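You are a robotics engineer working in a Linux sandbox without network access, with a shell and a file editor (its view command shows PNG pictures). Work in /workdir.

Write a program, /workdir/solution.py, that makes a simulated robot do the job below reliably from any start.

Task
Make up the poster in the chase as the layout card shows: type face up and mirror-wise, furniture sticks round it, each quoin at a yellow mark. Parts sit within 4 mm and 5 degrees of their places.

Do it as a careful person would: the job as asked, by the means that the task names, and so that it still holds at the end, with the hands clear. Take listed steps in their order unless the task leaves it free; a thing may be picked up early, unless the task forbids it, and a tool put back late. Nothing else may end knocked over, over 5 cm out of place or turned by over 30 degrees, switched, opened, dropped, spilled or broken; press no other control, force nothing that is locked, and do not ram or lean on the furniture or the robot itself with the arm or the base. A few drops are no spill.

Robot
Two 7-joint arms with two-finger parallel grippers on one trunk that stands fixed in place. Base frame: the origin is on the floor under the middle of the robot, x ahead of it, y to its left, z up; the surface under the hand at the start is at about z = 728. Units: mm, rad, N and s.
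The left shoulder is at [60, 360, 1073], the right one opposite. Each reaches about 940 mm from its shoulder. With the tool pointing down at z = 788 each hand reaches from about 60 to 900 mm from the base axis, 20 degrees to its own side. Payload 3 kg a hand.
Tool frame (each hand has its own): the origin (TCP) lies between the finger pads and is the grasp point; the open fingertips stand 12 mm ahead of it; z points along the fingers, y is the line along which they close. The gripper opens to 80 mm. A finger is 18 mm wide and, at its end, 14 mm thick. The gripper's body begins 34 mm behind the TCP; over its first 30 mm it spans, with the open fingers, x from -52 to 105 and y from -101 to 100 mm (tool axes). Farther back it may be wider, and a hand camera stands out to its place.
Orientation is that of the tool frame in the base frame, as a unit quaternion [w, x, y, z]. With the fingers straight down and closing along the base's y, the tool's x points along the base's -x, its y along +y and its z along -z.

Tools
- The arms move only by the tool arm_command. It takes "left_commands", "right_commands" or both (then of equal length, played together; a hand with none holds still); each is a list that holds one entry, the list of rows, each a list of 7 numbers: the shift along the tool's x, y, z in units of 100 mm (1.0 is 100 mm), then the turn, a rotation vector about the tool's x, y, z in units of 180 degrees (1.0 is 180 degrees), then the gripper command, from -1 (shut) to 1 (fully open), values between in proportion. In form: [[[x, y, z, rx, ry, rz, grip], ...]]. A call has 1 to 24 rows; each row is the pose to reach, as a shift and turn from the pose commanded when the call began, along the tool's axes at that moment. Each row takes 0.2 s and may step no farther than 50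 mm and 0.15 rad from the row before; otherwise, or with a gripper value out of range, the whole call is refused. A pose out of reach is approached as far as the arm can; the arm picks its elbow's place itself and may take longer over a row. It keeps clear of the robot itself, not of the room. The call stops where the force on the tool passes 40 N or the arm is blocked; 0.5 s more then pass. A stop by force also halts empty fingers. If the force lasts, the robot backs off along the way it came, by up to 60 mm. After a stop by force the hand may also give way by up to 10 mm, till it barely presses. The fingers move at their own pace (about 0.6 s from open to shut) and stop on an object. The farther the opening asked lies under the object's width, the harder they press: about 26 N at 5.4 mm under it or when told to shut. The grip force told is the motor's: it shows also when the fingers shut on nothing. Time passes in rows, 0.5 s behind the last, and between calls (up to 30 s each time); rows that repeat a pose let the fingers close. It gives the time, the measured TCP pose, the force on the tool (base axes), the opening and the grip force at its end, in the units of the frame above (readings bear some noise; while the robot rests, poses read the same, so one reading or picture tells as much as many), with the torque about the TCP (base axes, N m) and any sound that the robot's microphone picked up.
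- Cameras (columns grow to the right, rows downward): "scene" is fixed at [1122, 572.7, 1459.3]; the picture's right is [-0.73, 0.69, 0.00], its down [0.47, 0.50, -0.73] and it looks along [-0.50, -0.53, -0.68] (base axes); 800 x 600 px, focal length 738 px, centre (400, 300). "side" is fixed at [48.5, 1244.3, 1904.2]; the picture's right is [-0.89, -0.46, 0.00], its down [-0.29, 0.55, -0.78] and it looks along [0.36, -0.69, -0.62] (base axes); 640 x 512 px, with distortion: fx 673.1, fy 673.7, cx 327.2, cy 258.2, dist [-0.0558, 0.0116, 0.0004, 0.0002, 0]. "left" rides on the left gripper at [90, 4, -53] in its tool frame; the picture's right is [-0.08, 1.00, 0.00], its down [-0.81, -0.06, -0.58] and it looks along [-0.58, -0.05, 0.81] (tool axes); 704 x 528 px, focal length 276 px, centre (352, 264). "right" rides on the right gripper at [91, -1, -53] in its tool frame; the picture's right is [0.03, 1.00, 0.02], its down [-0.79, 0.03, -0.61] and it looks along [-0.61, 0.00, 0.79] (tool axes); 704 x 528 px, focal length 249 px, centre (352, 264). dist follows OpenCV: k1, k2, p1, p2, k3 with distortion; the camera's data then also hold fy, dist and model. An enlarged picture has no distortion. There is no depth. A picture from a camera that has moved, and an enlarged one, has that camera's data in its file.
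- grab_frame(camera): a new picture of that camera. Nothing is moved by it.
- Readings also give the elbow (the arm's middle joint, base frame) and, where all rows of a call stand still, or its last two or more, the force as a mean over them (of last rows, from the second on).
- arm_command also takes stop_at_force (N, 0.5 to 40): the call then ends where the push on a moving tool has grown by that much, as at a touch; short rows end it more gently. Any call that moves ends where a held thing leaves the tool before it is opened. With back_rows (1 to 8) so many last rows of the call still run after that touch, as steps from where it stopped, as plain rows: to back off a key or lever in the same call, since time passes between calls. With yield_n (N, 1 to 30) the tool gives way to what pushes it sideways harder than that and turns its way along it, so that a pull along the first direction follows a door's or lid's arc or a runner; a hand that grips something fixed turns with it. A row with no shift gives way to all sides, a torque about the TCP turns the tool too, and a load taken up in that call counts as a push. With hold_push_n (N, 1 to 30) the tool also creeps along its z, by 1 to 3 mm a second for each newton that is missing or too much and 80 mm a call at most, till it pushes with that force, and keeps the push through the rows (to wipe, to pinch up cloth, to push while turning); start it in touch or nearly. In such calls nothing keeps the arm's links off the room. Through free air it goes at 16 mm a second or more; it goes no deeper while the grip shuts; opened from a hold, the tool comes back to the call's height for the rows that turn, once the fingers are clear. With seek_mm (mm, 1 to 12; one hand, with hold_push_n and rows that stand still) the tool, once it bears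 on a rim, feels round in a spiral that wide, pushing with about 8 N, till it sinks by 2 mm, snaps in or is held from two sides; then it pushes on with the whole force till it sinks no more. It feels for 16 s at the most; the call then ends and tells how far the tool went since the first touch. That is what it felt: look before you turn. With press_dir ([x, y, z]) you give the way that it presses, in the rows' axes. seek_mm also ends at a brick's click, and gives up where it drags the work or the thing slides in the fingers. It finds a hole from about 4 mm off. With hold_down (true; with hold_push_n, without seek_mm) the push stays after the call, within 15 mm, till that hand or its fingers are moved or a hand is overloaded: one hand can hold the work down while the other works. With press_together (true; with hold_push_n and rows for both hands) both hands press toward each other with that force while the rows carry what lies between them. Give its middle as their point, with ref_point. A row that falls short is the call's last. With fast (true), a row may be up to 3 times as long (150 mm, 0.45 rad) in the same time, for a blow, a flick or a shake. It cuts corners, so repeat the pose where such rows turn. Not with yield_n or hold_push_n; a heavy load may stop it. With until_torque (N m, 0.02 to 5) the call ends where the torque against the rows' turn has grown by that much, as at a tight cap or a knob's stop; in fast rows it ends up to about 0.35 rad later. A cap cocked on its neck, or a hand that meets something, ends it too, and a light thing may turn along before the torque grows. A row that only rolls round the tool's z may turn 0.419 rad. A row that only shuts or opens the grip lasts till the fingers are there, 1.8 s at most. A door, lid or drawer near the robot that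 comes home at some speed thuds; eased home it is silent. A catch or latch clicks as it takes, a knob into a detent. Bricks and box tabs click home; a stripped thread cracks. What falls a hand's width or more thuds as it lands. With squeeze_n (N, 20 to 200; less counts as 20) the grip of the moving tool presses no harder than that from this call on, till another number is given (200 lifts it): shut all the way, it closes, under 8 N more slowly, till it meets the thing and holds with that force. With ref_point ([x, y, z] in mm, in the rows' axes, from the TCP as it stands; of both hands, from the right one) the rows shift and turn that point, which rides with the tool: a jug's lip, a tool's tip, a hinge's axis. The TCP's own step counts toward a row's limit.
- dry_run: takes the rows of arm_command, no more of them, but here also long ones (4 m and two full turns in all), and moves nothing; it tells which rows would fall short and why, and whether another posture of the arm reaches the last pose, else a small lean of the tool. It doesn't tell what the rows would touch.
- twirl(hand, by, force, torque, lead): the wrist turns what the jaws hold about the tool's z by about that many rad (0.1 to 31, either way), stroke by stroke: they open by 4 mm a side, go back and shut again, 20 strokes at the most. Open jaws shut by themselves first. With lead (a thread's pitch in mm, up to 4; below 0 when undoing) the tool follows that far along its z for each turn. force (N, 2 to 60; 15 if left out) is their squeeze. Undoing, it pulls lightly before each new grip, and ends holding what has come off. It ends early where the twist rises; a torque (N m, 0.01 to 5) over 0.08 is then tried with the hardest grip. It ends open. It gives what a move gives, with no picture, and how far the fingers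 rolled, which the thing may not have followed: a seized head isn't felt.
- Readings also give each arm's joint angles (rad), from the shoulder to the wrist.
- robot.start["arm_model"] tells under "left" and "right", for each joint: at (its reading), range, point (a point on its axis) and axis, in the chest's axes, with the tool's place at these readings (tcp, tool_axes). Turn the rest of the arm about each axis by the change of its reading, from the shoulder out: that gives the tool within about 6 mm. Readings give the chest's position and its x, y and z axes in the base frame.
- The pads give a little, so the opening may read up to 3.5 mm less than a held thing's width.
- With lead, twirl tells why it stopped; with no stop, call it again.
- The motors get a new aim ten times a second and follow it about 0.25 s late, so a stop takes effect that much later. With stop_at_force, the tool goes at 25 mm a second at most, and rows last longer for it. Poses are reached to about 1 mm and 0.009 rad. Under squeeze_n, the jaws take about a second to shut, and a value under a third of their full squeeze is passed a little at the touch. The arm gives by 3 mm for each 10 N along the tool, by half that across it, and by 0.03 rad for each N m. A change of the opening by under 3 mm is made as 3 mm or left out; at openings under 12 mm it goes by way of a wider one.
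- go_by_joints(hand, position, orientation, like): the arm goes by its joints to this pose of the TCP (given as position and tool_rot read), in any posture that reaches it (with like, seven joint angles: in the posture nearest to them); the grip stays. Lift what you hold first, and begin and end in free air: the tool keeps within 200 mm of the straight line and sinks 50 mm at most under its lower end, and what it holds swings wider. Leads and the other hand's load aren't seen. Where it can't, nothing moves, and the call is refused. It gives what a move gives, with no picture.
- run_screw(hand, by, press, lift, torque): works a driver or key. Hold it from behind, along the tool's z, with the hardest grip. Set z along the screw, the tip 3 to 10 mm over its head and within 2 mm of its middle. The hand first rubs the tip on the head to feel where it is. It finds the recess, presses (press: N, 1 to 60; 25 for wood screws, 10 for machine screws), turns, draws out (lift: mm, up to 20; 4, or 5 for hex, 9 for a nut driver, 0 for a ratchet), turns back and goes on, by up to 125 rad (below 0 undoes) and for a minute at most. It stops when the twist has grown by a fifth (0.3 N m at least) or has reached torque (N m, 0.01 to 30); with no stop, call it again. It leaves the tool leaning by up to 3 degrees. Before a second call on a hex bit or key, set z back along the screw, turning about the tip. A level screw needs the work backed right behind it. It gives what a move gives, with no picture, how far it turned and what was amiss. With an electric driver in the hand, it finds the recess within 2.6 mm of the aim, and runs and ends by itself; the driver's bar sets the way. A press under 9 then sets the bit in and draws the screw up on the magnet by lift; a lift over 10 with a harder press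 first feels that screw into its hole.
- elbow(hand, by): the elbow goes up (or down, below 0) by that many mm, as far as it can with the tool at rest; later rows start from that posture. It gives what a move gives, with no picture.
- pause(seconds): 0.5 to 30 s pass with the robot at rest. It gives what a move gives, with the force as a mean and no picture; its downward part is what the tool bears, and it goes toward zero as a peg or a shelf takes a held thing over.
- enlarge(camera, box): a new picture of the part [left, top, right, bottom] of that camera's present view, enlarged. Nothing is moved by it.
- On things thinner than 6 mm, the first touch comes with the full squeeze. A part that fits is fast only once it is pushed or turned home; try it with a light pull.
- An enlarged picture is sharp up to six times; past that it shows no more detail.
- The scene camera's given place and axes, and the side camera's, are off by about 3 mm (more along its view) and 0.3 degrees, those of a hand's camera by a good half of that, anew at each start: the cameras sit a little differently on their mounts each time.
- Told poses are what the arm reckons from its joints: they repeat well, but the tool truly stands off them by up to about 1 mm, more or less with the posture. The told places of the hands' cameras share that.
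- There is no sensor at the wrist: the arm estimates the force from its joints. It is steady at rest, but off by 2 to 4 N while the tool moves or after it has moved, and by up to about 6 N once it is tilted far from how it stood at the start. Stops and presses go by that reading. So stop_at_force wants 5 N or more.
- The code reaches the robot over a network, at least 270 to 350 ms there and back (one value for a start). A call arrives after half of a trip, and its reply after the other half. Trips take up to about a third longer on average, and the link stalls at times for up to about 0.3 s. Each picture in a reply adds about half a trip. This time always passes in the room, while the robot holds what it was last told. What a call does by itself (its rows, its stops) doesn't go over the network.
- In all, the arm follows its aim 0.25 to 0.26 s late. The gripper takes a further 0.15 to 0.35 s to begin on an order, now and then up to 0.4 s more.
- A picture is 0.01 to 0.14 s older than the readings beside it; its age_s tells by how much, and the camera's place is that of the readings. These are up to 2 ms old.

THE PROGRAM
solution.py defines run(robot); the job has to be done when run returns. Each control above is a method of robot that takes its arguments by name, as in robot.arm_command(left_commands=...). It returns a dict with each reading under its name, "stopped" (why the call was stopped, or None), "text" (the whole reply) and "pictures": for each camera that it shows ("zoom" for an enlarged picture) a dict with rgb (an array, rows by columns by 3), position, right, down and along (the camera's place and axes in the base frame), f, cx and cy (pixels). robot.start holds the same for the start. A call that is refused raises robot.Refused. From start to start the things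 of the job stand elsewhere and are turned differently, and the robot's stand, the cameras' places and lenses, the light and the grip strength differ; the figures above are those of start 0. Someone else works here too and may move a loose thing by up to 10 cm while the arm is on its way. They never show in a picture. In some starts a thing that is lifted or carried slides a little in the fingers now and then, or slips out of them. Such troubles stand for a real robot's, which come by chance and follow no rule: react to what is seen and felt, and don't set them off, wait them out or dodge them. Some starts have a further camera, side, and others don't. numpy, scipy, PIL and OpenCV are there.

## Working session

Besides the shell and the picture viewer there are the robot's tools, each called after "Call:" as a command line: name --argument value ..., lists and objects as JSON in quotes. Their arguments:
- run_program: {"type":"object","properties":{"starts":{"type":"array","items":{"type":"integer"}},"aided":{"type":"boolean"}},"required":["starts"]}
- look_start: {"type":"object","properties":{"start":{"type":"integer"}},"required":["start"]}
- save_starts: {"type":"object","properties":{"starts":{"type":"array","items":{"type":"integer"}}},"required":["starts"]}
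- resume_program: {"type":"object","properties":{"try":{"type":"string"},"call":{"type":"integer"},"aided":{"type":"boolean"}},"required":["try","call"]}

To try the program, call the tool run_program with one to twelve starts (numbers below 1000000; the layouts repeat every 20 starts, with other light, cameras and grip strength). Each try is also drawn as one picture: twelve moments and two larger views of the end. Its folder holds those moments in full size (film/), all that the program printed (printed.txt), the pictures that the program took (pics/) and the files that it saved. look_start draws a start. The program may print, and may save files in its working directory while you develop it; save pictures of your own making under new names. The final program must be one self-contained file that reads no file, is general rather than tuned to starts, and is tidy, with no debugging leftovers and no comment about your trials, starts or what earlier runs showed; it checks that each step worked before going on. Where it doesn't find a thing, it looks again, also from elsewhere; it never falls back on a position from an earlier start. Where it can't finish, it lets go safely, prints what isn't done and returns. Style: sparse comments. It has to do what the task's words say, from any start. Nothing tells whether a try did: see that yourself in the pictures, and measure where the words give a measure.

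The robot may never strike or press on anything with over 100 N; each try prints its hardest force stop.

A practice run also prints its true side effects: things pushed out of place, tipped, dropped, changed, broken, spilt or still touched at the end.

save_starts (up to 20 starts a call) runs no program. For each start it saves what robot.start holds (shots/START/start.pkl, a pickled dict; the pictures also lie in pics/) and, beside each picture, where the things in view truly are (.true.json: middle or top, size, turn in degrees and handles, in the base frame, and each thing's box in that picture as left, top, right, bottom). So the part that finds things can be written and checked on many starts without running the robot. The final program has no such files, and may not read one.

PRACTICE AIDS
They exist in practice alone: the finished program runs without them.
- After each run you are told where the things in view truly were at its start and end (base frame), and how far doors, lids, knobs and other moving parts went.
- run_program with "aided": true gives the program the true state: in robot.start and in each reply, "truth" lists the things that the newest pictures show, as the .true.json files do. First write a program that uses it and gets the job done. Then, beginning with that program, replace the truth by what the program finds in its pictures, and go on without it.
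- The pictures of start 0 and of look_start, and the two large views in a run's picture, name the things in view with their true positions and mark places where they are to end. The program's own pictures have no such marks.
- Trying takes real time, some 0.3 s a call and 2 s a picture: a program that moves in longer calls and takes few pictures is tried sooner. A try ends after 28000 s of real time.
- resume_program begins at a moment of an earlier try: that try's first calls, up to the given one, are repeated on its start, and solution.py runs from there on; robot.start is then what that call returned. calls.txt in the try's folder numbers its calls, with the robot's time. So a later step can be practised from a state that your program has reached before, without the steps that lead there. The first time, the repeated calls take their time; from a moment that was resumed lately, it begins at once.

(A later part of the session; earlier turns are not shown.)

View /workdir/runs/044_start40040/film.png

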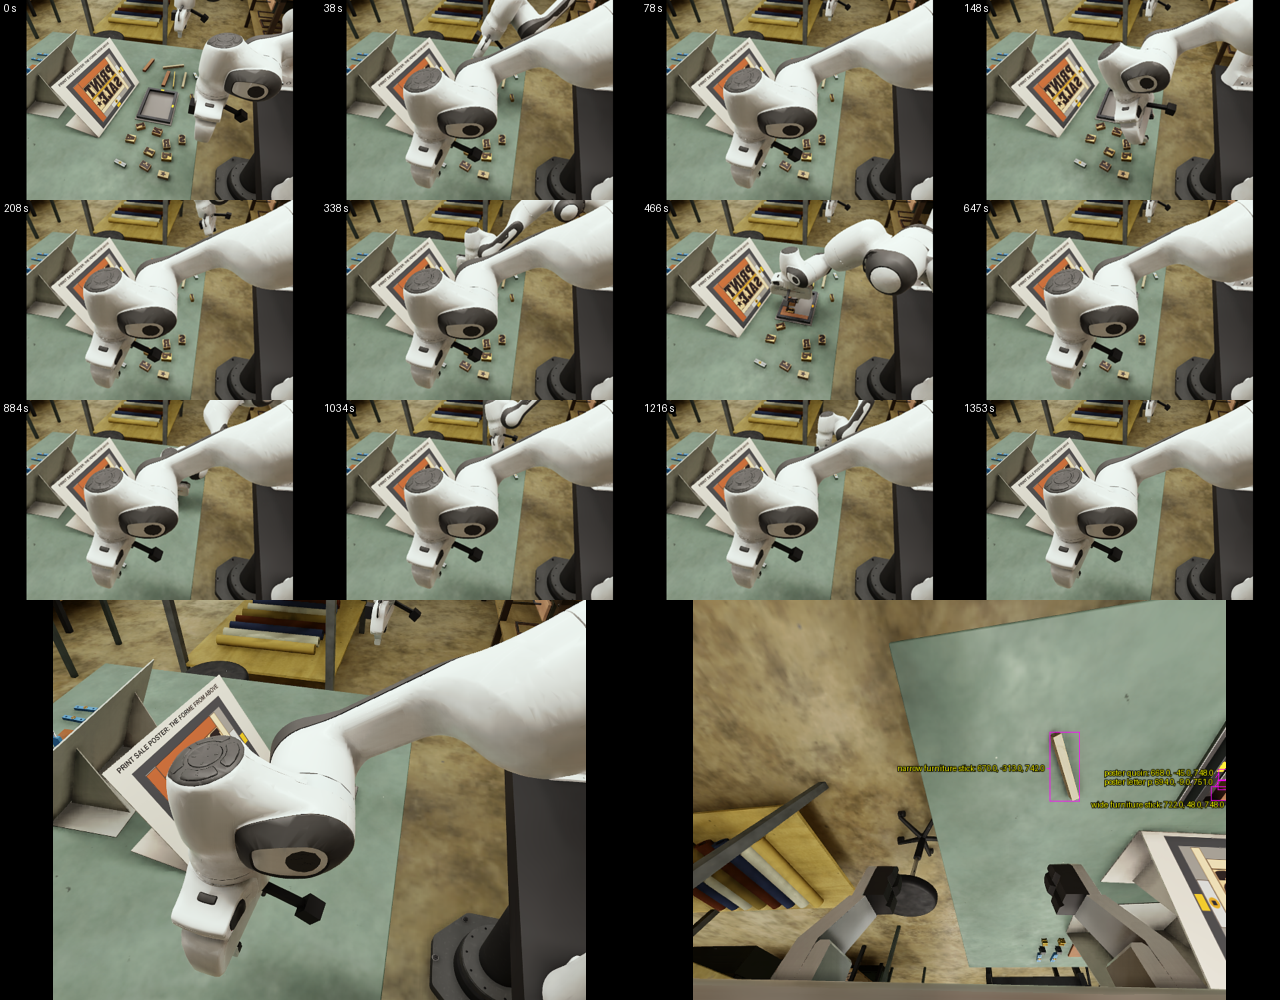

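```bash
cd /workdir && sed -n 520,1130p solution.py
```

```text
    shifts = pitch * np.dstack([*np.meshgrid(np.arange(n) - n // 2, n // 2 - np.arange(n)), np.zeros((n, n))])
    found = []
    for _ in range(count):
        peak = np.unravel_index(best.argmax(), best.shape)
        turn = turns[which[peak]]
        found.append((best[peak] / 8000, Pose(middle + shifts[peak], turn)))
        best[(np.abs((shifts - shifts[peak]) @ turn) < 0.4 * shape.size + 1).all(-1)] = 0
    return found


def yellow_spots(view):
    r, g, b = cv2.split(cv2.blur(view.rgb, (3, 3)).astype(np.float32))
    yellow = (g - b > 0.2 * g + 12) & (g > 0.68 * r) & (r > 0.8 * g)
    _, _, stats, centres = cv2.connectedComponentsWithStats(yellow.astype(np.uint8))
    return centres[(stats[:, 4] > 40) & (stats[:, 4] > 0.45 * stats[:, 2] * stats[:, 3])]


def find_marked(shape, marks, view, level, tilt):
    """Finds a thing that stands at about this level by its two yellow marks; gives its support and pose."""
    spots, levels, freedom = yellow_spots(view), level + np.arange(-21, 22, 3), (20, 20, 10, tilt, tilt, 0.5)
    first, second = (np.array([view.on_level(spots, z + mark[2]) for z in levels]) for mark in marks)
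    between = second[:, None] - first[:, :, None]
    misfit = np.abs(norm(between) - norm(marks[1] - marks[0]))
    found = [(0, None)]
    for i, j in np.argwhere(misfit.min(0) < 6):
        k = misfit[:, i, j].argmin()
        turn = rot_z(np.arctan2(*between[k, i, j, 1::-1]) - np.arctan2(*(marks[1] - marks[0])[1::-1]))
        pose = fit(shape, Pose(first[k, i] - turn @ marks[0], turn), [view], freedom, (6, 4, 2.5, 1.5))
        found.append((support(shape, pose, [view], slack=1.2) * view.open_to(pose(shape.points)).mean() ** 0.5, pose))
    return max(found, key=lambda pair: pair[0])


def locate(chase, view):
    """The chase as this view alone shows it. Starting from the marks keeps the fit off the bed's rim."""
    shifts = [view.on_level(spot, mark[2] + lift) - mark
              for spot in yellow_spots(view) for mark in chase(MARKS) for lift in range(-12, 13, 2)]
    guesses = [fit(CHASE, chase.moved(shift), [view], (20, 20, 20, 0.005, 0.005, 0.5), (5, 4, 3, 2, 1.5))
               for shift in [np.zeros(3)] + shifts if norm(shift) < 35]
    return max(guesses, key=lambda pose: support(CHASE, pose, [view]))


def calibrate(chase, close, far, floor):
    """Fits the chase, known by touch to lie at height `floor`, together with the camera's error on its mount."""
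    start, state, views = Pose([*chase.p[:2], floor], chase.R), np.zeros(12), close + far
    spread = np.array([20, 20, 0.2, 0.002, 0.002, 0.5, 1.7, 1.7, 2.2, 0.003, 0.003, 0.003])
    told, unused = [view.camera for view in views], np.zeros((3, 3))
    rows = spread * np.block([[np.eye(3), unused, -view.camera.R, unused] for view in close])
    off = np.concatenate([locate(start, view)(MIDDLE) - start(MIDDLE) for view in close])
    normal, pull = np.eye(12) + 4 * rows.T @ rows, 4 * rows.T @ off
    for reach in (3, 3, 2, 2, 1.5, 1.5, 1.5):
        state = state + np.linalg.solve(normal, pull)
        shift, turn, offset, swing = np.split(state * spread, 4)
        chase, correction = start.moved(shift, turn), Pose(offset, rot(swing))
        normal, pull = np.eye(12), -state
        for view, camera in zip(views, told):
            view.camera = camera @ correction
            points, ways, off, weight = edge_terms(CHASE, chase, view, reach)
            rows = spread * np.c_[ways, np.cross(points - chase.p, ways), -ways @ view.camera.R,
                                  -np.cross(points - view.camera.p, ways) @ view.camera.R]
            # The arm's own error shifts each view a little; that shift is solved out.
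            coupling = rows.T * weight @ ways @ np.linalg.inv(ways.T * weight @ ways + np.eye(3) / 0.2 ** 2)
            reduced = (rows.T - coupling @ ways.T) * weight
            normal, pull = normal + reduced @ rows, pull + reduced @ off
    return chase, correction


def read_card(card, view):
    """The sorts of both lines from left to right as the card draws them, or None where it can't be read."""
    lines, left = [[], []], list(GLYPHS)
    for n, line in enumerate(lines):
        while left and sum(GLYPHS[name][0] for name in line) < MEASURE:
            scores = []
            for name in left:
                drawn = Shape(name, np.ones(3), [], [(Pose(), CARD_SCALE * polygon) for polygon in glyph(name)])
                pose = card @ DRAWING @ Pose(CARD_SCALE * sort_slot(name, n, line).place.p * [1, 1, 0])
                pose = fit(drawn, pose, [view], (3, 3, 3, 0.002, 0.002, 0.002), (4, 3, 2, 1))
                scores.append(support(drawn, pose, [view], slack=0.7))
            if max(scores) < 0.6:
                return None
            line.append(left.pop(np.argmax(scores)))
    return lines if all(sum(GLYPHS[name][0] for name in line) == MEASURE for line in lines) else None


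# ---------------------------------------------------------------- the arms

DOWN = np.diag([-1.0, 1.0, -1.0])
UPPER_ARM, FOREARM, WRIST_OFFSET, WRIST_TO_TCP = 326.6, 392.8, 88.0, 207.0
TIP, FINGER_WIDE, FINGER_THICK = 12.2, 18.0, 14.5


def finger_boxes(opening):
    y = opening / 2
    tips = [Box.between([-FINGER_WIDE / 2, s * y, -7], [FINGER_WIDE / 2, s * (y + FINGER_THICK), TIP])
            for s in (-1, 1)]
    shanks = [Box(Pose([0, s * (y + 15), -16], rot(s * 0.52 * X)), [10.5, 5, 13]) for s in (-1, 1)]
    roots = [Box.between([-11, s * (y + 3), -42], [11, s * (y + 27), -26]) for s in (-1, 1)]
    return tips + shanks + roots


PALM = [Box.between([-24, -104, -125], [24, 104, -34]), Box.between([-55, -20, -90], [-24, 20, -38])]
HAND = PALM + [Box.between([-33, -104, -125], [33, 104, -60]), Box.between([30, -26, -100], [122, 26, -40]),
               Box.between([-65, -95, -290], [65, 95, -110])]


def tool_pose(position, yaw, lean=(0, 0, 0)):
    return Pose(position, rot(lean) @ rot_z(yaw) @ DOWN)


def yaw_and_lean(tool):
    lean = turn_between(-Z, tool.R[:, 2])
    return Pose(R=rot(-lean) @ tool.R @ DOWN).yaw, lean


class Setback(Exception):
    """A step did not come out as planned."""


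class Arm:
    def __init__(self, robot, name):
        self.robot, self.name, self.side = robot, name, 1 if name == "left" else -1
        self.shoulder = np.array([60, 360 * self.side, 1073])
        self.home = tool_pose([620, 490 * self.side, 1000], 0)
        self.read(robot.start)
        self.aim, self.readings, self.opening, self.cramped = self.pose, 1, 80, False
        picture = robot.start["pictures"][name]
        self.mount, self.correction, self.grey = self.pose.inv() @ camera_pose(picture), Pose(), np.ones(3)
        self.f, self.extent = picture["f"], np.array(picture["rgb"].shape[1::-1])
        self.load, self.hold, self.span, self.trail = None, None, 0, []

    def read(self, reply):
        turn = Rotation.from_quat(np.roll(reply[self.name + "_tool_rot"], -1))
        self.pose = Pose(reply[self.name + "_position"], turn.as_matrix())
        self.width, self.joints = reply[self.name + "_grip_width"], reply[self.name + "_joint angles"]

    def posture(self, tool):
        """With the elbow up: the stretch to the wrist, the last joint's turn from mid-range, and the wrist's bend."""
        x, y, z = tool.R.T
        flange, elbow = tool.p - WRIST_TO_TCP * z - self.shoulder, np.zeros(3)
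        for _ in range(3):
            out = unit(flange - elbow - (flange - elbow) @ z * z)
            wrist = flange - WRIST_OFFSET * out
            stretch, along = norm(wrist), unit(wrist)
            foot = (stretch ** 2 + UPPER_ARM ** 2 - FOREARM ** 2) / (2 * stretch)
            elbow = foot * along + np.sqrt(max(UPPER_ARM ** 2 - foot ** 2, 0)) * unit(Z - along[2] * along)
        roll = wrap(np.arctan2(-out @ y, -out @ x) + self.side * np.pi / 4)
        return stretch, roll, (flange - elbow) @ unit(flange - flange @ z * z) / FOREARM

    def reaches(self, tool):
        stretch, roll, bend = self.posture(tool)
        return 190 < stretch < 708 and abs(roll) < 2.72 and bend > 0.35 and self.side * tool.p[1] > -230

    def line(self, start, end, step, turn_step=0.13):
        """Poses along a straight way, turning the way round that the wrist allows."""
        (yaw, lean), (last_yaw, last_lean) = yaw_and_lean(start), yaw_and_lean(end)
        before, after = (self.posture(tool)[1] + np.arctan2(*(tool.p - self.shoulder)[1::-1])
                         for tool in (start, end))
        turn = after - before + wrap(last_yaw - yaw - after + before)
        count = 1 + int(max(norm(end.p - start.p) / step, (abs(turn) + norm(last_lean - lean)) / turn_step))
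        return [tool_pose(start.p + k * (end.p - start.p), yaw + k * turn, lean + k * (last_lean - lean))
                for k in np.arange(1, count + 1) / count]

    def play(self, poses, **options):
        """Runs the poses as rows; gives the reason if the robot stopped early."""
        for first in range(0, len(poses), 24):
            batch = poses[first:first + 24]
            steps = [self.aim.inv() @ pose for pose in batch]
            rows = [np.r_[step.p / 100, rotvec(step.R) / np.pi, self.opening / 40 - 1].tolist() for step in steps]
            reply = self.robot.arm_command(**{self.name + "_commands": [rows]}, **options)
            self.read(reply)
            # Rows count from the robot's own aim, which is not told: it is estimated from the readings.
            miss, twist = self.pose.p - batch[-1].p, rotvec(self.pose.R @ batch[-1].R.T)
            astray = norm(miss) > 2 or norm(twist) > 0.02
            self.readings = 0 if reply["stopped"] else 1 if astray else min(self.readings + 1, 5)
            self.aim = batch[-1].moved(miss / max(self.readings, 1), twist / max(self.readings, 1))
            if reply["stopped"] or norm(miss) > 12 or norm(twist) > 0.1:
                self.cramped = not reply["stopped"]
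                return reply["stopped"] or "the arm fell short"
            if astray and poses[first + 24:]:
                return self.play(self.line(self.aim, batch[-1], 10) + poses[first + 24:], **options)
        return None

    def move(self, *targets, step=45, **options):
        legs = zip([self.aim, *targets], targets)
        poses = [pose for start, end in legs for pose in self.line(start, end, step)]
        self.trail = [self.aim] + poses
        return self.play(poses + poses[-1:] if step > 10 else poses, **options)

    def go(self, *targets, step=45, **options):
        stopped = self.move(*targets, step=step, **options)
        if stopped or self.load and not self.holds():
            raise Setback(stopped or "the part slipped")

    def wound_up(self):
        return abs(self.joints[0]) > 2.0 or self.joints[1] < -0.45

    def unwind(self):
        """Goes home by the joints, which brings the elbow back over the shoulder."""
        self.cramped, like = False, [-0.23, 0.15, 0.0, 2.06, 0.0, 0.93, -0.23]
        self.read(self.robot.go_by_joints(hand=self.name, position=self.home.p.tolist(),
                                          orientation=[0.0, 0.0, 1.0, 0.0], like=like))
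        self.aim, self.readings = self.pose, 0

    def rebase(self):
        """Counts the next move from where the tool stands: going on the same way, friction keeps its offset."""
        self.aim = self.pose

    def feel(self, target, step=1.8):
        """Creeps to the target; true if something was met on the way."""
        stopped = self.move(target, step=step, stop_at_force=8)
        if self.load and not self.holds():
            raise Setback("the part slipped")
        return bool(stopped)

    def holds(self):
        return self.width > self.span - 4

    def grip(self, opening):
        self.opening = float(np.clip(opening, 0, 80))
        self.play([self.aim] * 3)

    def clasp(self, width):
        self.span = width
        self.grip(width - 6)
        return -3.5 < self.width - width < 2

    def unload(self):
        self.load.leads, self.load = [tool @ self.hold for tool in [self.pose] + self.trail], None

    def boxes(self, tool, opening, margin):
        return ([box.grown(margin).at(tool) for box in finger_boxes(opening)]
                + [box.grown(3).at(tool) for box in HAND])

    def look(self, points):
        """A picture of as much of the points' surroundings as the hand's camera sees."""
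        local = (self.pose @ self.mount).inv()(points)
        pixels = self.extent / 2 + self.f * local[:, :2] / np.maximum(local[:, 2:], 5)
        low, high = np.clip(pixels.min(0), 0, self.extent - 120), np.clip(pixels.max(0), 120, self.extent)
        box = [int(edge) for edge in (*low, *np.maximum(high, low + 120))]
        picture = self.robot.enlarge(camera=self.name, box=box)["pictures"]["zoom"]
        screens = [box.grown(1).at(self.pose) for box in finger_boxes(self.width) + PALM]
        return View(picture["rgb"], camera_pose(picture) @ self.correction, picture["f"],
                    [picture["cx"] - 0.5, picture["cy"] - 0.5], screens, self.grey)


def camera_pose(picture):
    axes = np.transpose([picture["right"], picture["down"], picture["along"]])
    return Pose(picture["position"], rot(rotvec(axes)))


# ---------------------------------------------------------------- what lies on the bench

NEAR = (3, 3, 0.6, 0.003, 0.003, 0.1)
CLOSE_REACH, FAR_REACH = (1.8, 1.2, 0.8, 0.8), (4, 3, 2, 1.2, 0.8, 0.8)


class Part:
    def __init__(self, kind):
        self.shape, self.pose, self.stuck = SHAPES[kind], None, 0
        self.leads, self.failed, self.shoves, self.spots = [], [], [], []

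    @property
    def box(self):
        return self.shape.box.at(self.pose)

    def lose(self):
        self.pose, self.leads = None, [self.pose]

    def resisted(self, shift):
        return any(norm(start - self.pose.p) < 3 and way @ unit(shift) > 0.9 for start, way in self.shoves)

    def twin_of(self, goal):
        """The one of the goal's symmetric twins that is turned most like this part."""
        return min(self.shape.twins(goal), key=lambda twin: norm(rotvec(twin.R @ self.pose.R.T)))

    def off(self, goal):
        return norm((self.pose.p - goal.p)[:2]), abs(rotvec(self.twin_of(goal).R @ self.pose.R.T)[2])


class Bench:
    def __init__(self):
        self.chase, self.card, self.ground, self.table = None, None, None, 728.0
        self.parts = [Part(kind) for kind in STOCK]

    def known(self, *but):
        return [part for part in self.parts if part.pose and part not in but]

    def floors(self):
        table = Box.between([0, -1500, self.table - 100], [2000, 1500, self.table])
        return [table] + ([BED.at(self.chase)] if self.chase else [])

    def fixtures(self):
        things = (CHASE, self.chase), (CARD, self.card)
        return [box.at(pose) for shape, pose in things if pose for box in shape.screens]

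    def standing(self, *but):
        return self.fixtures() + [part.box for part in self.known(*but)]

    def obstacles(self, *but):
        card = [CARD.screens[0].grown(4).at(self.card)] if self.card else []
< truncated lines 300-345 >
...def in_chase(self, pose):
        x, y, _ = self.chase.inv()(pose.p)
        return 0 < x < INNER_X and 0 < y < INNER_Y

    def settled(self, shape, pose):
        """The nearest pose that lies flat on the table or the bed."""
        axis, level = np.abs(pose.R[2]).argmax(), self.chase.p[2] if self.in_chase(pose) else self.table
        return pose.moved((level + shape.size[axis] / 2 - pose.p[2]) * Z,
                          turn_between(pose.R[:, axis] * np.sign(pose.R[2, axis]), Z))

    def lies_flat(self, part):
        flat = part.shape.box.at(self.settled(part.shape, part.pose))
        return np.abs(flat.corners() - part.box.corners())[:, 2].max() < 2.5

    def stands(self, part):
        return self.lies_flat(part) and part.shape.uprightness(part.pose.R[2]) > 0.9

    def perched(self, part):
        return part.shape.long and not self.lies_flat(part) and part.shape.uprightness(part.pose.R[2]) > 0.98

    def perches(self, shape, pose):
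        """For a stick that lies flat, the poses with one end on top of what is next to it; else the flat pose."""
        if abs(pose.R[2, 0]) > 0.01:
            return [self.settled(shape, pose)]
        return [pose.moved(end + WALL_HIGH / 2 * Z, np.cross(end, Z) * WALL_HIGH / MEASURE)
                for end in (pose.R @ X, pose.R @ -X) if not self.has_room(shape, pose.moved(6 * end))]

    def refresh(self, views, centre, radius, doubted=None):
        """Measures anew the parts round `centre` that the views show well; those not there count as lost."""
        for part in self.known():
            shape = part.shape
            if (norm(part.pose.p - centre) > radius + shape.size[0] / 2
                    or self.exposure(shape, part.pose, views, self.screens_round(part.box, part))[1] < 0.7):
                continue
            start = self.settled(shape, part.pose) if self.lies_flat(part) else part.pose
            part.lose()
            rated = [self.rate(shape, start, views, NEAR, reaches) for reaches in (CLOSE_REACH, FAR_REACH)]
            others, match = shape.lookalikes(start), max(entry[0] for entry in rated)
            if shape.long and (match < 0.72 or part is doubted or len(views) > 1):
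                others += self.perches(shape, start)
            guesses = [(pose, FAR_REACH) for pose in others if self.has_room(shape, pose)]
            if match < 0.82:
                guesses += [(start.moved(rot_z(start.yaw + k * np.pi / 4) @ X * off), CLOSE_REACH)
                            for k in range(8) for off in ((3, 5.5, 8) if part is doubted else (3,))]
            rated += [self.rate(shape, pose, views, NEAR, reaches, -0.04) for pose, reaches in guesses]
            rated = [(belief - 0.03 * max(self.overlap(shape, pose) - 1, 0), shape, pose) for belief, _, pose in rated]
            self.adopt([part], rated, 0.68 if part is doubted else 0.55, 4)

    def rate(self, shape, pose, views, freedom, reaches=FAR_REACH, bonus=0.0):
        screens = self.screens_round(shape.box.at(pose))
        pose = fit(shape, pose, views, freedom, reaches, screens)
        return self.belief(shape, pose, views, screens) + bonus, shape, pose

    def adopt(self, parts, rated, least, overlap=2.0):
        """Gives the lost ones among the parts the best rated poses for which there is room."""
        for belief, shape, pose in sorted(rated, key=lambda entry: -entry[0]):
            lost = [part for part in parts if part.shape is shape and not part.pose]
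            if lost and belief > least and self.has_room(shape, pose, overlap):
                lost[0].pose = pose

    def overlap(self, shape, pose):
        return -clearance([shape.box.at(pose)], self.floors() + self.standing())

    def has_room(self, shape, pose, overlap=2.0):
        return self.overlap(shape, pose) < overlap

    def sightings(self, shape, up, views):
        """Rated poses, anywhere in the views, that lie flat on the table or the bed with direction `up` on top."""
        guesses = []
        for view in views:
            for score, pose in search(shape, up, view, view.on_level(view.extent / 2, self.table + 2), 260, 8):
                level = self.chase.p[2] if self.in_chase(pose) else self.table
                pose.p = view.on_level(view.project(pose.p), level + np.abs(up) @ shape.size / 2)
                if score > 0.6 and self.has_room(shape, pose, 4):
                    guesses.append((score, pose))
        return [self.rate(shape, pose.moved(turn=half * Z), views, FLAT)
                for _, pose in sorted(guesses, key=lambda entry: -entry[0])[:12] for half in (0, np.pi)]

    def scan(self, views):
        """Looks for the lost parts that stand face up. The rule comes last: any long edge left over resembles it."""
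        for kinds, least in ((set(SHAPES) - {"rule"}, 0.62), ({"rule"}, 0.5)):
            shapes = dict.fromkeys(part.shape for part in self.parts if not part.pose and part.shape.kind in kinds)
            rated = [entry for shape in shapes for entry in self.sightings(shape, Z, views)]
            self.adopt(self.parts, [(belief, shape, self.settled(shape, pose)) for belief, shape, pose in rated], least)

    def suspects(self, shape, views):
        rated = [entry for up in attitudes(shape, 1, 1) for entry in self.sightings(shape, up, views)]
        return [pose for belief, _, pose in sorted(rated, key=lambda entry: -entry[0])[:8] if belief > 0.45]

    def scan_tumbled(self, part, lead, views):
        """Rates poses near the lead, any way up, also tilted or on top of other things; adopts a clear match."""
        def weigh(pose):
            # Lying flat is likelier than lying tilted, and a bare side is more easily matched than the face.
            bonus = 0.07 * shape.uprightness(pose.R[2]) - 0.06
            free = self.rate(shape, pose, views, FREE, (5, 4, 4, 3, 2, 1.5, 1, 0.8), bonus)
            flat = self.rate(shape, self.settled(shape, free[2]), views, FLAT, CLOSE_REACH, bonus + 0.06)
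            return [entry for entry in (free, flat) if self.has_room(*entry[1:], 2.5)]

        shape, centre = part.shape, lead.p
        screens, rated = self.screens_round(Box(Pose(centre), [130] * 3)), weigh(lead)
        for ups, seen_by, radius in ((attitudes(shape, 1, 1), views, 130), (attitudes(shape, 2, 3), views[:1], 60),
                                     (attitudes(shape, 2, 3), views[1:], 60)):
            guesses = []
            for up, view, level in itertools.product(ups, seen_by, (3, 24)):
                for score, pose in search(shape, up, view, np.r_[centre[:2], self.table + level], radius, 4):
                    right_colour = shape.kind == "quoin" or self.exposure(shape, pose, [view], ())[0].any()
                    if right_colour and self.has_room(shape, pose, 9):
                        guesses.append((score, pose, view))
            for _, pose, view in sorted(guesses, key=lambda entry: -entry[0])[:30]:
                along = [pose.moved(unit(view.camera.p - pose.p) * lift) for lift in range(-12, 13, 3)]
                rated += weigh(max(along, key=lambda guess: support(shape, guess, views, screens, slack=1.5)))
            for (_, _, pose), turn in itertools.product(sorted(rated, key=lambda entry: -entry[0])[:2], QUARTER_TURNS):
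                if np.abs(np.abs(turn) @ shape.size - shape.size).max() < 9:
                    rated += weigh(pose @ Pose(R=turn))
            self.adopt([part], rated, 0.76, 2.5)
            if part.pose:
                break
        return rated


QUARTER_TURNS = Rotation.create_group("O").as_matrix()


def attitudes(shape, extent, most):
    """Directions in a part that may point up: those to lattice points with at most `most` coordinates off zero."""
    ups = []
    for point in itertools.product(range(-extent, extent + 1), repeat=3):
        up = unit(np.array(point) * [0.3 if shape.long else 1, 1, 1])
        fresh = all(other @ turn @ up < 0.995 for other in ups for turn in shape.symmetries)
        if fresh and 0 < np.count_nonzero(point) <= most and np.abs(up) @ shape.size < 70:
            ups.append(up)
    return ups


# ---------------------------------------------------------------- planning

LAST_RESORT = 300


class Grasp:
    """The tool's pose in a part's frame: as it closes, and once the pads have squared the part."""

    def __init__(self, cost, width, tool, skew):
        self.cost, self.width, self.tool = cost, width, tool
        self.approach = tool @ Pose(R=rot(skew * X))

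    def resembles(self, other):
        return norm(self.tool.p - other.tool.p) < 5 and np.trace(self.approach.R @ other.approach.R.T) > 2.9


@functools.cache
def pinches(shape, across, top, top_sign):
    size, along, found = shape.size, 3 - across - top, []
    z, long = -top_sign * np.eye(3)[top], size[along] == MEASURE
    offsets = [offset for offset in ((0, 20, -20, 38, -38, 55, -55, 62, -62) if long else (0, 3, -3, 8, -8, 15, -15))
               if abs(offset) < size[along] / 2 - 3]
    depths = (9, 7.5, 6.3, 13) if size[top] > 20 else (9, 7, 4.5)
    for sign, offset, depth, lean, skew in itertools.product(
            (1, -1), offsets, depths, (0, 0.2, -0.2, 0.42, -0.42, 0.7, 0.87), (0, 0.26, -0.26)):
        y = sign * np.eye(3)[across]
        pad = Pose(offset * np.eye(3)[along] + z * (depth - size[top] / 2), np.c_[np.cross(y, z), y, z])
        out_of_sight = size[along] / 2 - pad.p @ pad.R[:, 0] > 85
        cost = (abs(offset) * (0.12 if long else 0.5) + 0.87 * max(9 - depth, 0) ** 1.3 + 0.2 * max(depth - 9, 0)
                + 25 * abs(lean) + 80 * abs(skew) + 2 * out_of_sight + 8 * (abs(offset) > 60))
        if depth - abs(skew) * size[across] / 2 > 3.6:
            found.append(Grasp(cost, size[across], pad @ Pose(R=rot(lean * Y)) @ Pose(-TIP * Z), skew))
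    return found + (corner_pinches(z) if shape.kind == "quoin" and across == 0 else [])


def on_corner(lean):
    """The tool's place as seen from the lowest corner of its fingertips."""
    return Pose([np.sign(lean) * FINGER_WIDE / 2, 0, -TIP])


def corner_pinches(down):
    """For a quoin in its channel, where only a corner of each fingertip gets at its ends."""
    found, height = [], np.abs(down) @ QUOIN_SIZE
    for y, lean, span, aside in itertools.product((X, -X), (0.7, 0.55, 0.42, -0.42), (13, 12, 10.5), (0, 0.8, -0.8)):
        bite = span * abs(np.sin(2 * lean)) / 2
        corner = Pose([aside - np.sign(lean) * span * np.cos(2 * lean) / 2, 0, bite - height / 2], rot(lean * Y))
        tool = Pose(R=np.c_[np.cross(y, down), y, down]) @ corner @ on_corner(lean)
        found.append(Grasp(LAST_RESORT + 140 * (7 - bite) + abs(aside), QUOIN_SIZE[0], tool, 0))
    return found


def grasps(part):
    """Ways to pinch the part from above, the plainest first; those that failed on it come later."""
    up, found = part.pose.R[2], []
    for across, top in itertools.permutations(range(3), 2):
        if part.shape.size[across] < 60 and abs(up[top]) > 0.55:
            found += [(grasp.cost + 25 * sum(map(grasp.resembles, part.failed)), grasp)
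                      for grasp in pinches(part.shape, across, top, np.sign(up[top]))]
    return sorted(found, key=lambda entry: entry[0])


def opening_for(arm, part, grasp, obstacles, margin=1.2):
    """The opening at which the hand gets to this grasp untouched, or None."""
    tool = part.pose @ grasp.approach
    if arm.reaches(tool):
        for opening in (grasp.width + 10, grasp.width + 5):
            boxes = arm.boxes(tool, opening, margin) + arm.boxes(tool, grasp.width, margin / 2)[:2]
            if standoff(boxes, obstacles, -tool.R[:, 2]) < 0:
                return opening
    return None


def entry_for(shape, goal, standing, wanted=2):
    """The pose beside the goal at which a part goes down most clear of its neighbours, and that clearance."""
    steps = np.arange(-5, 5.1, 0.25)
    shifts = np.array(list(itertools.product(steps, steps, [0]))) @ rot_z(goal.yaw).T
    box = shape.box.at(goal)
    near = [other for other in standing if clearance([box], [other]) < 10]
    if not near:
        return goal, 10.0
    gaps = clearance([box], near, shifts)
    best = np.argmax(np.minimum(gaps, wanted) - 0.1 * norm(shifts))
    return goal.moved(shifts[best]), gaps[best]


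def release_height(arm, tool, width, entry, goal, obstacles, margin=1.0):
    """How far over the goal a part must be let go, for the fingers to stay above its neighbours."""
    boxes = arm.boxes(entry @ tool, width, margin) + arm.boxes(goal @ tool, width + 4, margin)
    return max(standoff(boxes, obstacles), 0.3)


def dipped(arm, tool, width, goal, obstacles):
    """The goal tilted so that a stick held at one end is let go with the other on the bed."""
    offset = tool(TIP * Z)[0]
    if abs(offset) < 30:
        return goal
    slope = release_height(arm, tool, width, goal, goal, obstacles) / (abs(offset) + (MEASURE - FINGER_WIDE) / 2)
    rise = np.sign(offset) * slope * goal.R[:, 0]
    tilted = goal.moved(-FURNITURE_HIGH / 2 * rise, np.cross(rise, Z))
    far_end = release_height(arm, tool, width, tilted, tilted, obstacles) - slope * MEASURE / 2
    return tilted if far_end > -1 else goal


def shortfall(bench, slot):
    """How far toward the foot a part must be set down from its slot, for the hand to stay off the card."""
    goal, card = (bench.chase @ slot.packed).moved(10 * Z), [CARD.screens[0].at(bench.card)]
    tools = [goal @ grasp.tool for across in (0, 1) if slot.shape.size[across] < 60
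             for grasp in pinches(slot.shape, across, 2, 1) if not grasp.cost]
    return max(min(standoff([box.grown(7).at(tool) for box in HAND], card, -bench.chase.R @ Y) for tool in tools), 0)


def plan_setting(bench, arms, part, goal):
    """The cheapest (cost, arm, grasp, goal) that takes the part straight to its place, or None."""
    obstacles, best = bench.obstacles(part), None
    shift = entry_for(part.shape, goal, bench.standing(part))[0].p - goal.p
    for cost, grasp in grasps(part):
        if cost > min(best[0] if best else 24, 24):
            break
        for arm, twin in itertools.product(arms, part.shape.twins(goal)):
            tool = twin @ grasp.tool
            opening = tool.R[2, 2] < -0.95 and arm.reaches(tool) and opening_for(arm, part, grasp, obstacles)
            if opening:
                rest = dipped(arm, grasp.tool, grasp.width, twin, obstacles)
                heights = [release_height(arm, grasp.tool, grasp.width, rest.moved(shift), rest, obstacles, margin)
                           for margin in (1.0, 1.8, 2.8)]
                # A narrow stick that falls far may bounce onto its side.
                bounce = 1.2 * max(heights[0] - 7.7, 0) * (part.shape.kind == "narrow")
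                total = (cost + np.mean(heights) + bounce + 0.01 * norm(part.pose.p - arm.shoulder)
                         + 0.4 * (grasp.width + 10 - opening))
                if heights[0] < 18 and (not best or total < best[0]):
                    best = total, arm, grasp, twin
    return best
```

```bash
cd /workdir && sed -n 815,866p solution.py; sed -n 1130,1480p solution.py
```

```text
        return self.fixtures() + [part.box for part in self.known(*but)]

    def obstacles(self, *but):
        card = [CARD.screens[0].grown(4).at(self.card)] if self.card else []
        return self.floors() + card + self.standing(*but)

    def screens(self, *but):
        return self.fixtures() + [box.at(part.pose) for part in self.known(*but) for box in part.shape.screens]

    def screens_round(self, box, *but):
        return [other.grown(-0.5) for other in self.screens(*but)
                if norm(other.pose.p - box.pose.p) < norm(other.half) + norm(box.half) + 30]

    def exposure(self, shape, pose, views, screens):
        """Which of the points seen on a part's top are warm, and the largest share of the top in one view."""
        up = np.abs(pose.R[2]).argmax()
        points = np.array(list(itertools.product((-0.4, -0.2, 0, 0.2, 0.4), repeat=2)))
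        points = pose(np.insert(points, up, 0.5 * np.sign(pose.R[2, up]), 1) * shape.size)
        seen = [view.warm(points)[view.open_to(points, screens)] for view in views]
        return np.concatenate(seen), max(map(len, seen)) / len(points)

    def belief(self, shape, pose, views, screens):
        warm, share = self.exposure(shape, pose, views, screens)
        if share < 0.4 or (shape.long and warm.mean() < 0.7):
            return 0.0
        signs = quoin_signs(pose, views, screens) if shape.kind == "quoin" else 0
        return support(shape, pose, views, screens) + signs

    def chase_in(self, views, screens=()):
        screens = [*screens, *(part.box for part in self.known())]
        chase = fit(CHASE, self.chase, views, (1, 1, 0.7, 0.001, 0.001, 0.005), screens=screens)
        return chase if support(CHASE, chase, views, screens) > 0.45 else None

    def refit_chase(self, view, screens=()):
        """Shifts the chase, and all in it, to where this hand sees it in its present posture."""
        chase = self.chase_in([view], screens)
        if chase:
            for part in self.known():
                part.pose = chase @ self.chase.inv() @ part.pose if self.in_chase(part.pose) else part.pose
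            self.chase = chase
        return bool(chase)

    def align(self, views):
        """Makes the views agree with each other on the chase; false if none shows it where it was."""
        seen = [self.chase_in([view]) for view in views]
        for view, chase in zip(views, seen):
            view.camera = self.chase @ chase.inv() @ view.camera if chase else view.camera
        return any(seen)

    def in_chase(self, pose):
        x, y, _ = self.chase.inv()(pose.p)
        return 0 < x < INNER_X and 0 < y < INNER_Y


def resting(bench, shape, up, spot=(500, 0), yaw=0):
    return Pose([*spot, bench.table + np.abs(up) @ shape.size / 2], rot_z(yaw) @ with_on_top(up))


def attitude_for(bench, arm, shape, tool, width):
    """The best (cost, up) for laying down a part so held. It may be let go tilted, to settle by itself."""
    options = []
    for face, tilt in itertools.product([*np.eye(3), *-np.eye(3)], (0, 0.15, 0.3, 0.42)):
        up = rot(tilt * unit(np.cross(tool.R[:, 2], face))) @ face
        if abs(face @ tool.R[:, 1]) < 0.3 and up @ tool.R[:, 2] < -0.55 and np.abs(face) @ shape.size <= BODY:
            options.append((300 * (1 - shape.uprightness(face)) + 60 * tilt, up))
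    for cost, up in sorted(options, key=lambda option: option[0]):
        if standoff(arm.boxes(resting(bench, shape, up) @ tool, width, 1), bench.floors()[:1]) < 0:
            return cost, up
    return np.inf, -tool.R[:, 2]


def free_spots(bench, part, near):
    """Places on the table that are clear of all other things, the handiest first."""
    spots = np.array([(x, y, 0) for x in range(420, 780, 20) for y in range(-460, 461, 20)
                      if cv2.pointPolygonTest(bench.ground, (x, y), True) > 15], float)
    room = clearance([Box(Pose((bench.table + 10) * Z), [1, 1, 40])], bench.standing(part), spots)
    cost = norm((spots - near)[:, :2]) + 0.5 * norm(spots - [520, 0, 0]) - 4 * np.minimum(room, 80)
    cost += sum(200 * (norm(spots[:, :2] - used) < 50) for used in part.spots)
    return [spots[k, :2] for k in np.argsort(cost) if room[k] > 24]


def righting_grasps(bench, arm, part):
    """The grasps with which a toppled part can be laid down again a quarter turn nearer to face up."""
    limit = 300 * (0.5 - part.shape.uprightness(part.pose.R[2]))
    return [grasp for _, grasp in grasps(part)
            if limit > 0 and attitude_for(bench, arm, part.shape, grasp.tool, grasp.width)[0] < limit]


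def spot_for(bench, arms, arm, part, tool, width, up, near):
    """Where to lay down the part so held: with room all round, and if possible where it is easy to take up again."""
    def handy(pose, hands):
        laid.pose = bench.settled(part.shape, pose)
        onward = (opening_for(other, laid, grasp, widened) for grasp in righting for other in arms)
        return all(any(other.reaches(hand) for other in arms) for hand in hands) and (not righting or any(onward))

    obstacles, spots, laid = bench.obstacles(part)[1:], free_spots(bench, part, near.p), Part(part.shape.kind)
    laid.pose = bench.settled(part.shape, resting(bench, part.shape, up))
    righting, widened = righting_grasps(bench, arm, laid), bench.floors()[:1] + [box.grown(5) for box in obstacles]
    for room, spot in itertools.product((24, 10, 6), spots):
        poses = [resting(bench, part.shape, up, spot, yaw) for yaw in np.arange(12) * np.pi / 6]
        for pose in sorted(poses, key=lambda pose: -np.trace(pose.R @ near.R.T)):
            box = part.shape.box.at(pose)
            if (arm.reaches(pose @ tool) and standoff([box.grown(room)], obstacles) < 0
                    and all(cv2.pointPolygonTest(bench.ground, corner[:2], True) > -10 for corner in box.corners())):
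                again = [tool_pose(pose.p + 12 * Z, yaw_and_lean(pose @ tool)[0] + half) for half in (0, np.pi)]
                if (all(standoff(arm.boxes(hand, width + 10, 3), obstacles) < 0 for hand in [pose @ tool] + again)
                        and (room < 10 or handy(pose, again))):
                    return pose
    return None


def plan_aside(bench, arms, part):
    """An (arm, grasp) that brings the part onto free ground, turned as near face up as one move can."""
    obstacles, options = bench.obstacles(part), []
    for cost, grasp in grasps(part):
        if len(options) > 5 and cost > sorted(option[0] for option in options)[5]:
            break
        able = [arm for arm in arms if opening_for(arm, part, grasp, obstacles)]
        if able:
            more, up = attitude_for(bench, able[0], part.shape, grasp.tool, grasp.width)
            options += [(cost + more + 0.01 * norm(part.pose.p - arm.shoulder), arm, grasp, up)
                        for arm in able if more < np.inf]
    for _, arm, grasp, up in sorted(options, key=lambda option: option[0])[:6]:
        if spot_for(bench, arms, arm, part, grasp.tool, grasp.width, up, part.pose):
            return arm, grasp
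    return None


def plan_handover(bench, arms, part):
    """For a stick on its side: (giver, grasp, pose in the air, taker, grasp) that gives it a quarter roll."""
    def at_end(grasp):
        return grasp.tool.p @ grasp.tool.R[:, 0] > 50 and abs(grasp.tool.R[0, 0]) > 0.999

    obstacles, spots = bench.obstacles(part), free_spots(bench, part, part.pose.p)
    seconds = [grasp for sign in (1, -1) if part.shape.uprightness(sign * Z) > 0
               for grasp in pinches(part.shape, 1, 2, sign) if at_end(grasp) and grasp.cost < 7]
    for (_, first), (giver, taker) in itertools.product(grasps(part), (arms, arms[::-1])):
        if not at_end(first) or abs(first.tool.R[2, 2]) > 0.1 or not opening_for(giver, part, first, obstacles):
            continue
        fitting = [second for second in seconds if second.tool.R[:, 0] @ first.tool.R[:, 0] < 0]
        for spot, second, yaw in itertools.product(spots + [(480, 0)], fitting, np.arange(8) * np.pi / 4):
            up = -unit(first.tool.R[:, 2] + second.tool.R[:, 2])
            pose = Pose([*spot, bench.table + 90], rot_z(yaw) @ with_on_top(up))
            gives, takes = pose @ first.tool, pose @ second.tool
            if (giver.side * (gives(-WRIST_TO_TCP * Z) - takes(-WRIST_TO_TCP * Z))[1] > 270 and giver.reaches(gives)
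                    and taker.reaches(takes) and taker.reaches(takes @ Pose(-100 * Z))
                    and standoff(giver.boxes(gives, 40, 3) + taker.boxes(takes, 80, 3), obstacles) < -5):
                return giver, first, pose, taker, second
    return None


def heading(box):
    return np.arctan2(*max(box.pose.R.T * box.half[:, None], key=lambda axis: norm(axis[:2]))[1::-1])


def plan_push(bench, arms, part, shift):
    """A (goal, arm, path, press) with which the shut fingers push the part by `shift`; they lean into narrow gaps."""
    obstacles, way, body = bench.obstacles(part), unit(shift), part.shape.blocks[0].at(part.pose)
    face = body.pose(body.half * min([*np.eye(3), *-np.eye(3)], key=lambda normal: way @ body.pose.R @ normal))
    bottom, top = face[2] + np.array([-1, 1]) / np.abs(body.pose.R[2] / body.half).max()
    levels = sorted(max(top - depth, bottom + 2.5) for depth in (12, 8, 4.5, 2.5))
    leans = (0, -0.35, 0.35, -0.7, 0.7)
    for level, lean, offset, quarter, arm in itertools.product(levels, leans, (0, 7, -7), (2, 0, 1, 3), arms):
        yaw = np.arctan2(way[1], way[0]) + quarter * np.pi / 2
        first = tool_pose(part.pose.p + offset * np.cross(Z, way), yaw, lean * rot_z(yaw) @ Y)
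        first = first.moved((level - arm.boxes(first, 0, 0)[0].corners()[:, 2].min()) * Z)
        touch = first.moved(-way * standoff(arm.boxes(first, 0, 0)[:2], [part.box], -way))
        first, last = touch.moved(-1.5 * way), touch.moved(shift)
        if (arm.reaches(first) and arm.reaches(last)
                and standoff(arm.boxes(first, 0, 0.8) + arm.boxes(last.moved(-2.5 * way), 0, 0.8), obstacles) < 0):
            return part.pose.moved(shift), arm, [first, last, last, last.moved(-4 * way)], 0
    return None


def plan_draw(bench, arms, part, shift):
    """Like plan_push, but the fingertips draw the part by its top, as far as friction lets them."""
    obstacles, options = bench.obstacles(part), []
    leans = (0.25, -0.25) if part.shape.kind == "quoin" and bench.in_chase(part.pose) else (0,)
    for arm, quarter, offset, lean in itertools.product(arms, range(4), (0, 3, -3, 6, -6, 9, -9, 11, -11), leans):
        yaw = heading(part.box) + quarter * np.pi / 2
        first = tool_pose(part.pose.p + rot_z(yaw) @ X * offset, yaw, lean * rot_z(yaw) @ Y) @ on_corner(lean)
        first = first.moved(standoff(arm.boxes(first, 0, 0)[:2], [part.box]) * Z)
        last = first.moved(shift + unit(shift))
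        if arm.reaches(first) and arm.reaches(last):
            blocked = standoff(arm.boxes(first, 0, 0.8) + arm.boxes(last, 0, 0.8), obstacles)
            cost = abs(offset) + 4 * max(blocked, -2) - 2 * (quarter % 2) + 0.01 * norm(first.p - arm.shoulder)
            options += [(cost, part.pose.moved(shift), arm, [first, first, last, last], 3.2)] * int(blocked < 2)
    return min(options, key=lambda option: option[0])[1:] if options else None


def plan_freeing(bench, arms, part):
    """The shortest push, or else draw, that gives the fingers room at the part; or a push off what it leans on."""
    obstacles, moved, options = bench.obstacles(part), Part(part.shape.kind), []
    plain = [grasp for cost, grasp in grasps(part) if cost < 9 or cost > LAST_RESORT]
    downhill = Z if bench.lies_flat(part) else part.pose.R @ bench.settled(part.shape, part.pose).R[2]
    for distance, eighth in itertools.product((10, 18, 29, 38, 52, 70, 95), (0, 4, 2, 6, 1, 3, 5, 7)):
        shift = rot_z(heading(part.box) + eighth * np.pi / 4) @ X * distance
        way = np.outer(np.linspace(0.1, 1, 10), shift + max(-downhill @ shift, 0) * Z)
        moved.pose = part.pose.moved(way[-1] - 3 * unit(shift))
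        if part.resisted(shift) or clearance([part.box], obstacles, way).min() < -1.5:
            continue
        if any(opening_for(arm, moved, grasp, obstacles) for arm in arms for grasp in plain):
            if eighth % 2 == 0 and (plan := plan_push(bench, arms, part, shift)):
                return plan
            options.append((0, plan_draw, shift))
        elif eighth % 2 == 0 and downhill @ unit(shift) > 0.08:
            options.append((1, plan_push, shift))
    plans = (plan(bench, arms, part, shift) for _, plan, shift in sorted(options, key=lambda option: option[0]))
    return next(filter(None, plans), None)


# ---------------------------------------------------------------- the job

IN_HAND, ASKEW = (3, 0.4, 3, 0.01, 0.2, 0.015), (3, 3, 3, 0.1, 0.2, 0.05)


def square(centre, half_x, half_y=None):
    return centre + np.c_[rectangle(0, 0, 2 * half_x, 2 * (half_y or half_x)), np.zeros(4)]


class Compositor:
    def __init__(self, robot):
        self.arms = [Arm(robot, "left"), Arm(robot, "right")]
        self.bench, self.slots = Bench(), []
        self.tries, self.in_doubt = collections.Counter(), False

    # -- getting about

    def cruising_height(self, arm, poses):
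        obstacles, heights = self.bench.obstacles(), []
        for tool in poses:
            boxes = arm.boxes(tool, max(arm.opening, arm.width), 7)
            if arm.load:
                boxes.append(arm.load.shape.box.grown(7).at((tool @ arm.hold).moved(-4 * Z)))
            lowest = min(box.corners()[:, 2].min() for box in boxes)
            heights.append(tool.p[2] + max(standoff(boxes, obstacles), self.bench.table + 25 - lowest))
        return max(heights)

    def travel(self, arm, target):
        """Up, across and down, as low as is clear, bending toward the robot where the card is in the way."""
        for other in self.arms:
            if other is not arm and not other.load and target is not arm.home:
                self.park(other)
        start, routes = arm.aim, []
        straight = arm.line(start, target, 30)
        for bend in (0, 50, 100, 170):
            middle = straight[len(straight) // 2].moved(-bend * X)
            poses = [start, *arm.line(start, middle, 20), *arm.line(middle, target, 20)]
            height = self.cruising_height(arm, poses)
            routes.append((max(height, min(start.p[2], target.p[2])) + 0.15 * bend, height, middle))
        _, height, middle = min(routes, key=lambda route: route[0])
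        raised = [pose.moved(max(height - pose.p[2], 0) * Z) for pose in (start, middle, target)]
        arm.go(*raised, target, step=22 if arm.load else 45)

    def park(self, arm):
        if norm(arm.aim.p - arm.home.p) > 20:
            self.travel(arm, arm.home)
        if arm.wound_up():
            arm.unwind()

    def overlook(self, arm, eye, yaw, tip, points):
        """A picture of the points from `eye`, with the camera tipped down by `tip`; None if out of reach."""
        tool = tool_pose((0, 0, 0), yaw, rot_z(yaw) @ Y * tip)
        tool = tool.moved(eye - tool(arm.mount.p))
        if not arm.reaches(tool) or self.cruising_height(arm, [tool]) > tool.p[2]:
            return None
        arm.opening = 80
        self.travel(arm, tool)
        return arm.look(points)

    def look_round(self, centre, radius, height=200):
        """Pictures of the surroundings of `centre` from three sides."""
        centre, views = np.r_[centre[:2], self.bench.table + 10], []
        arm = min(self.arms, key=lambda arm: norm(centre - arm.shoulder) + 0.3 * norm(centre - arm.aim.p))
        for x, y in ((-30, 100), (-110, 0), (-30, -100)):
            eyes = ((centre + [x - back, y * arm.side, height], 0.25 - back / 400) for back in (0, 50, 100, 160))
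            looks = (self.overlook(arm, eye, 0, tip, square(centre, radius)) for eye, tip in eyes)
            views += itertools.islice(filter(None, looks), 1)
        if not views:
            raise Setback("no hand can look there")
        if norm(centre - self.bench.chase(MIDDLE)) < 150 and not self.bench.align(views):
            self.find_chase(views)
        return views

    # -- the first look round

    def sweep(self, arm, shift=0):
        """Pictures that cover this arm's half of the bench."""
        table, views = self.bench.table, []
        for far, y in ((0, 390), (1, 390), (1, 120), (0, 120)):
            y = arm.side * (y + shift)
            eye, middle = [(480, 610)[far] - abs(shift), y, table + 350], [(470, 740)[far], y, table]
            views.append(self.overlook(arm, eye, 0, (0.45, 0.1)[far], square(middle, 170, 240)))
        return [view for view in views if view]

    def find_chase(self, views):
        found = [find_marked(CHASE, MARKS, view, self.bench.table + BED_HIGH, 0.002) for view in views]
        score, pose = max(found, key=lambda pair: pair[0])
        if score > 0.55:
            self.bench.chase, self.bench.table = pose, pose.p[2] - BED_HIGH

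    def study_card(self, arm):
        bench = self.bench
        for x, y in ((570, 0), (570, 130), (570, -130), (500, 0), (640, 60), (640, -60)):
            eye = np.array([x, bench.card.p[1] if bench.card else y, bench.table + 310])
            view = self.overlook(arm, eye, 0, -0.45, square([x + 300, y, bench.table], 3000))
            score, pose = find_marked(CARD, CARD_MARKS, view, bench.table, 0.01)
            if score > 0.55:
                view = arm.look(pose(CARD.points))
                bench.card = fit(CARD, pose, [view], (2, 2, 2, 0.005, 0.005, 0.01))
                lines = read_card(bench.card, view)
                if lines:
                    self.slots = forme(lines)
                    return
        raise Setback("the layout card could not be read")

    def calibrate(self, arm, views):
        """Sees the chase from three sides and touches its bed, to learn how the camera sits on this hand."""
        bench = self.bench
        middle, close = bench.chase(MIDDLE), []
        for turn in (0, 1.4, 2.8):
            yaw = bench.chase.yaw + np.pi / 2 - arm.side * turn
            eye = middle + rot_z(yaw) @ [-75, 0, 165]
            close.append(self.overlook(arm, eye, yaw, 0.1, BED.grown(12).at(bench.chase).corners()))
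        close = [view for view in close if view]
        if not close:
            raise Setback(f"the {arm.name} hand can't look at the chase")
        touch = tool_pose(middle + TIP * Z, bench.chase.yaw + np.pi / 2 - arm.side * np.pi / 2)
        arm.opening = 40
        self.travel(arm, touch.moved(24 * Z))
        if not arm.feel(touch.moved(-22 * Z), 0.4):
            raise Setback("the bed of the chase was not felt")
        floor = arm.pose.p[2] - TIP
        arm.go(arm.aim.moved(40 * Z))
        chase, correction = calibrate(bench.chase, close, views, floor)
        if support(CHASE, chase, close) < 0.68:
            raise Setback(f"the {arm.name} hand's pictures of the chase do not agree")
        bench.chase, bench.table, arm.correction = chase, chase.p[2] - BED_HIGH, arm.correction @ correction
        patch = np.vstack([square(middle, 30), square(middle, 15)])
        arm.grey[:] = np.median([view.colours(patch) for view in close], (0, 1))

    def survey(self):
        self.recover()
        for arm in self.arms:
            self.park(arm)
        for shift in (0, -70, 70):
            sweeps = {arm: self.sweep(arm, shift) for arm in self.arms}
            self.find_chase(sum(sweeps.values(), []))
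            if self.bench.chase:
                break
        else:
            raise Setback("the chase was not found")
        self.study_card(self.arms[1])
        for arm in reversed(self.arms):
            self.calibrate(arm, sweeps[arm])
        for views in sweeps.values():
            self.bench.scan(views)
        corners = np.vstack([box.corners() for box in [BED.at(self.bench.chase)] + [p.box for p in self.bench.known()]])
        self.bench.ground = cv2.convexHull(corners[:, :2].astype(np.float32))

    # -- handling one part

    def pick(self, arm, part, grasp):
        bench, before = self.bench, part.pose
        if arm.wound_up():
            self.park(arm)
        arm.opening = 80
        self.travel(arm, (before @ grasp.approach).moved(42 * Z))
        bench.refresh([arm.look(part.box.grown([45, 45, 5]).corners())], before.p, 70)
        if not part.pose or norm(part.pose.p - before.p) > 8 or norm(rotvec(part.pose.R @ before.R.T)) > 0.2:
            raise Setback(f"the {part.shape.kind} has moved")
        part.failed.append(grasp)
        tool, opening = part.pose @ grasp.approach, opening_for(arm, part, grasp, bench.obstacles(part), 0.5)
        if not opening:
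            raise Setback(f"no room for the fingers at the {part.shape.kind}")
        back = -tool.R[:, 2]
        above = tool.moved(back * (standoff(arm.boxes(tool, 0, 6)[:2], [part.box], back)))
        above = above.moved(back * max(bench.table + TYPE_HIGH + TIP + 4 - above.p[2], 0) / back[2])
        arm.grip(opening)
        arm.go(above.moved(8 * back), above, step=12)
        arm.rebase()
        if arm.feel(tool) and norm(arm.pose.p - tool.p) > 1.5:
            part.lose()
            raise Setback(f"the fingers met something at the {part.shape.kind}")
        if not arm.clasp(grasp.width) or norm(arm.pose.p - tool.p) > 3:
            arm.grip(opening)
            part.lose()
            raise Setback(f"the {part.shape.kind} is not in the fingers")
        arm.load, arm.hold, part.pose = part, grasp.tool.inv(), None
        arm.go(arm.aim.moved(20 * Z), step=7)
        part.failed.clear()

    def refit_hold(self, arm, view):
        """Measures how the part sits in the fingers: it may have slid or swung."""
        shape, held, rated = arm.load.shape, arm.pose @ arm.hold, []
        slips = [(swing * Y, slide) for swing in (0, 0.04, -0.04, 0.15, -0.15, 0.35, -0.35)
                 for slide in (4 * Z, *np.outer(range(-8, 9, 4), X))]
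        # Only a thick part can hang askew between the pads, and then it does so clearly.
        if arm.span > 10:
            slips += [(roll * X, sink * Z) for roll in (0.1, -0.1, 0.2, -0.2, 0.3, -0.3) for sink in (0, 3)]
        for turn, slide in slips:
            guess = arm.pose @ Pose(slide + 8 * Z, rot(turn)) @ Pose(-8 * Z) @ arm.hold
            pose = fit(shape, guess, [view], ASKEW if turn[0] else IN_HAND, (3, 3, 2, 1.2, 0.8, 0.8), axes=arm.pose.R)
```

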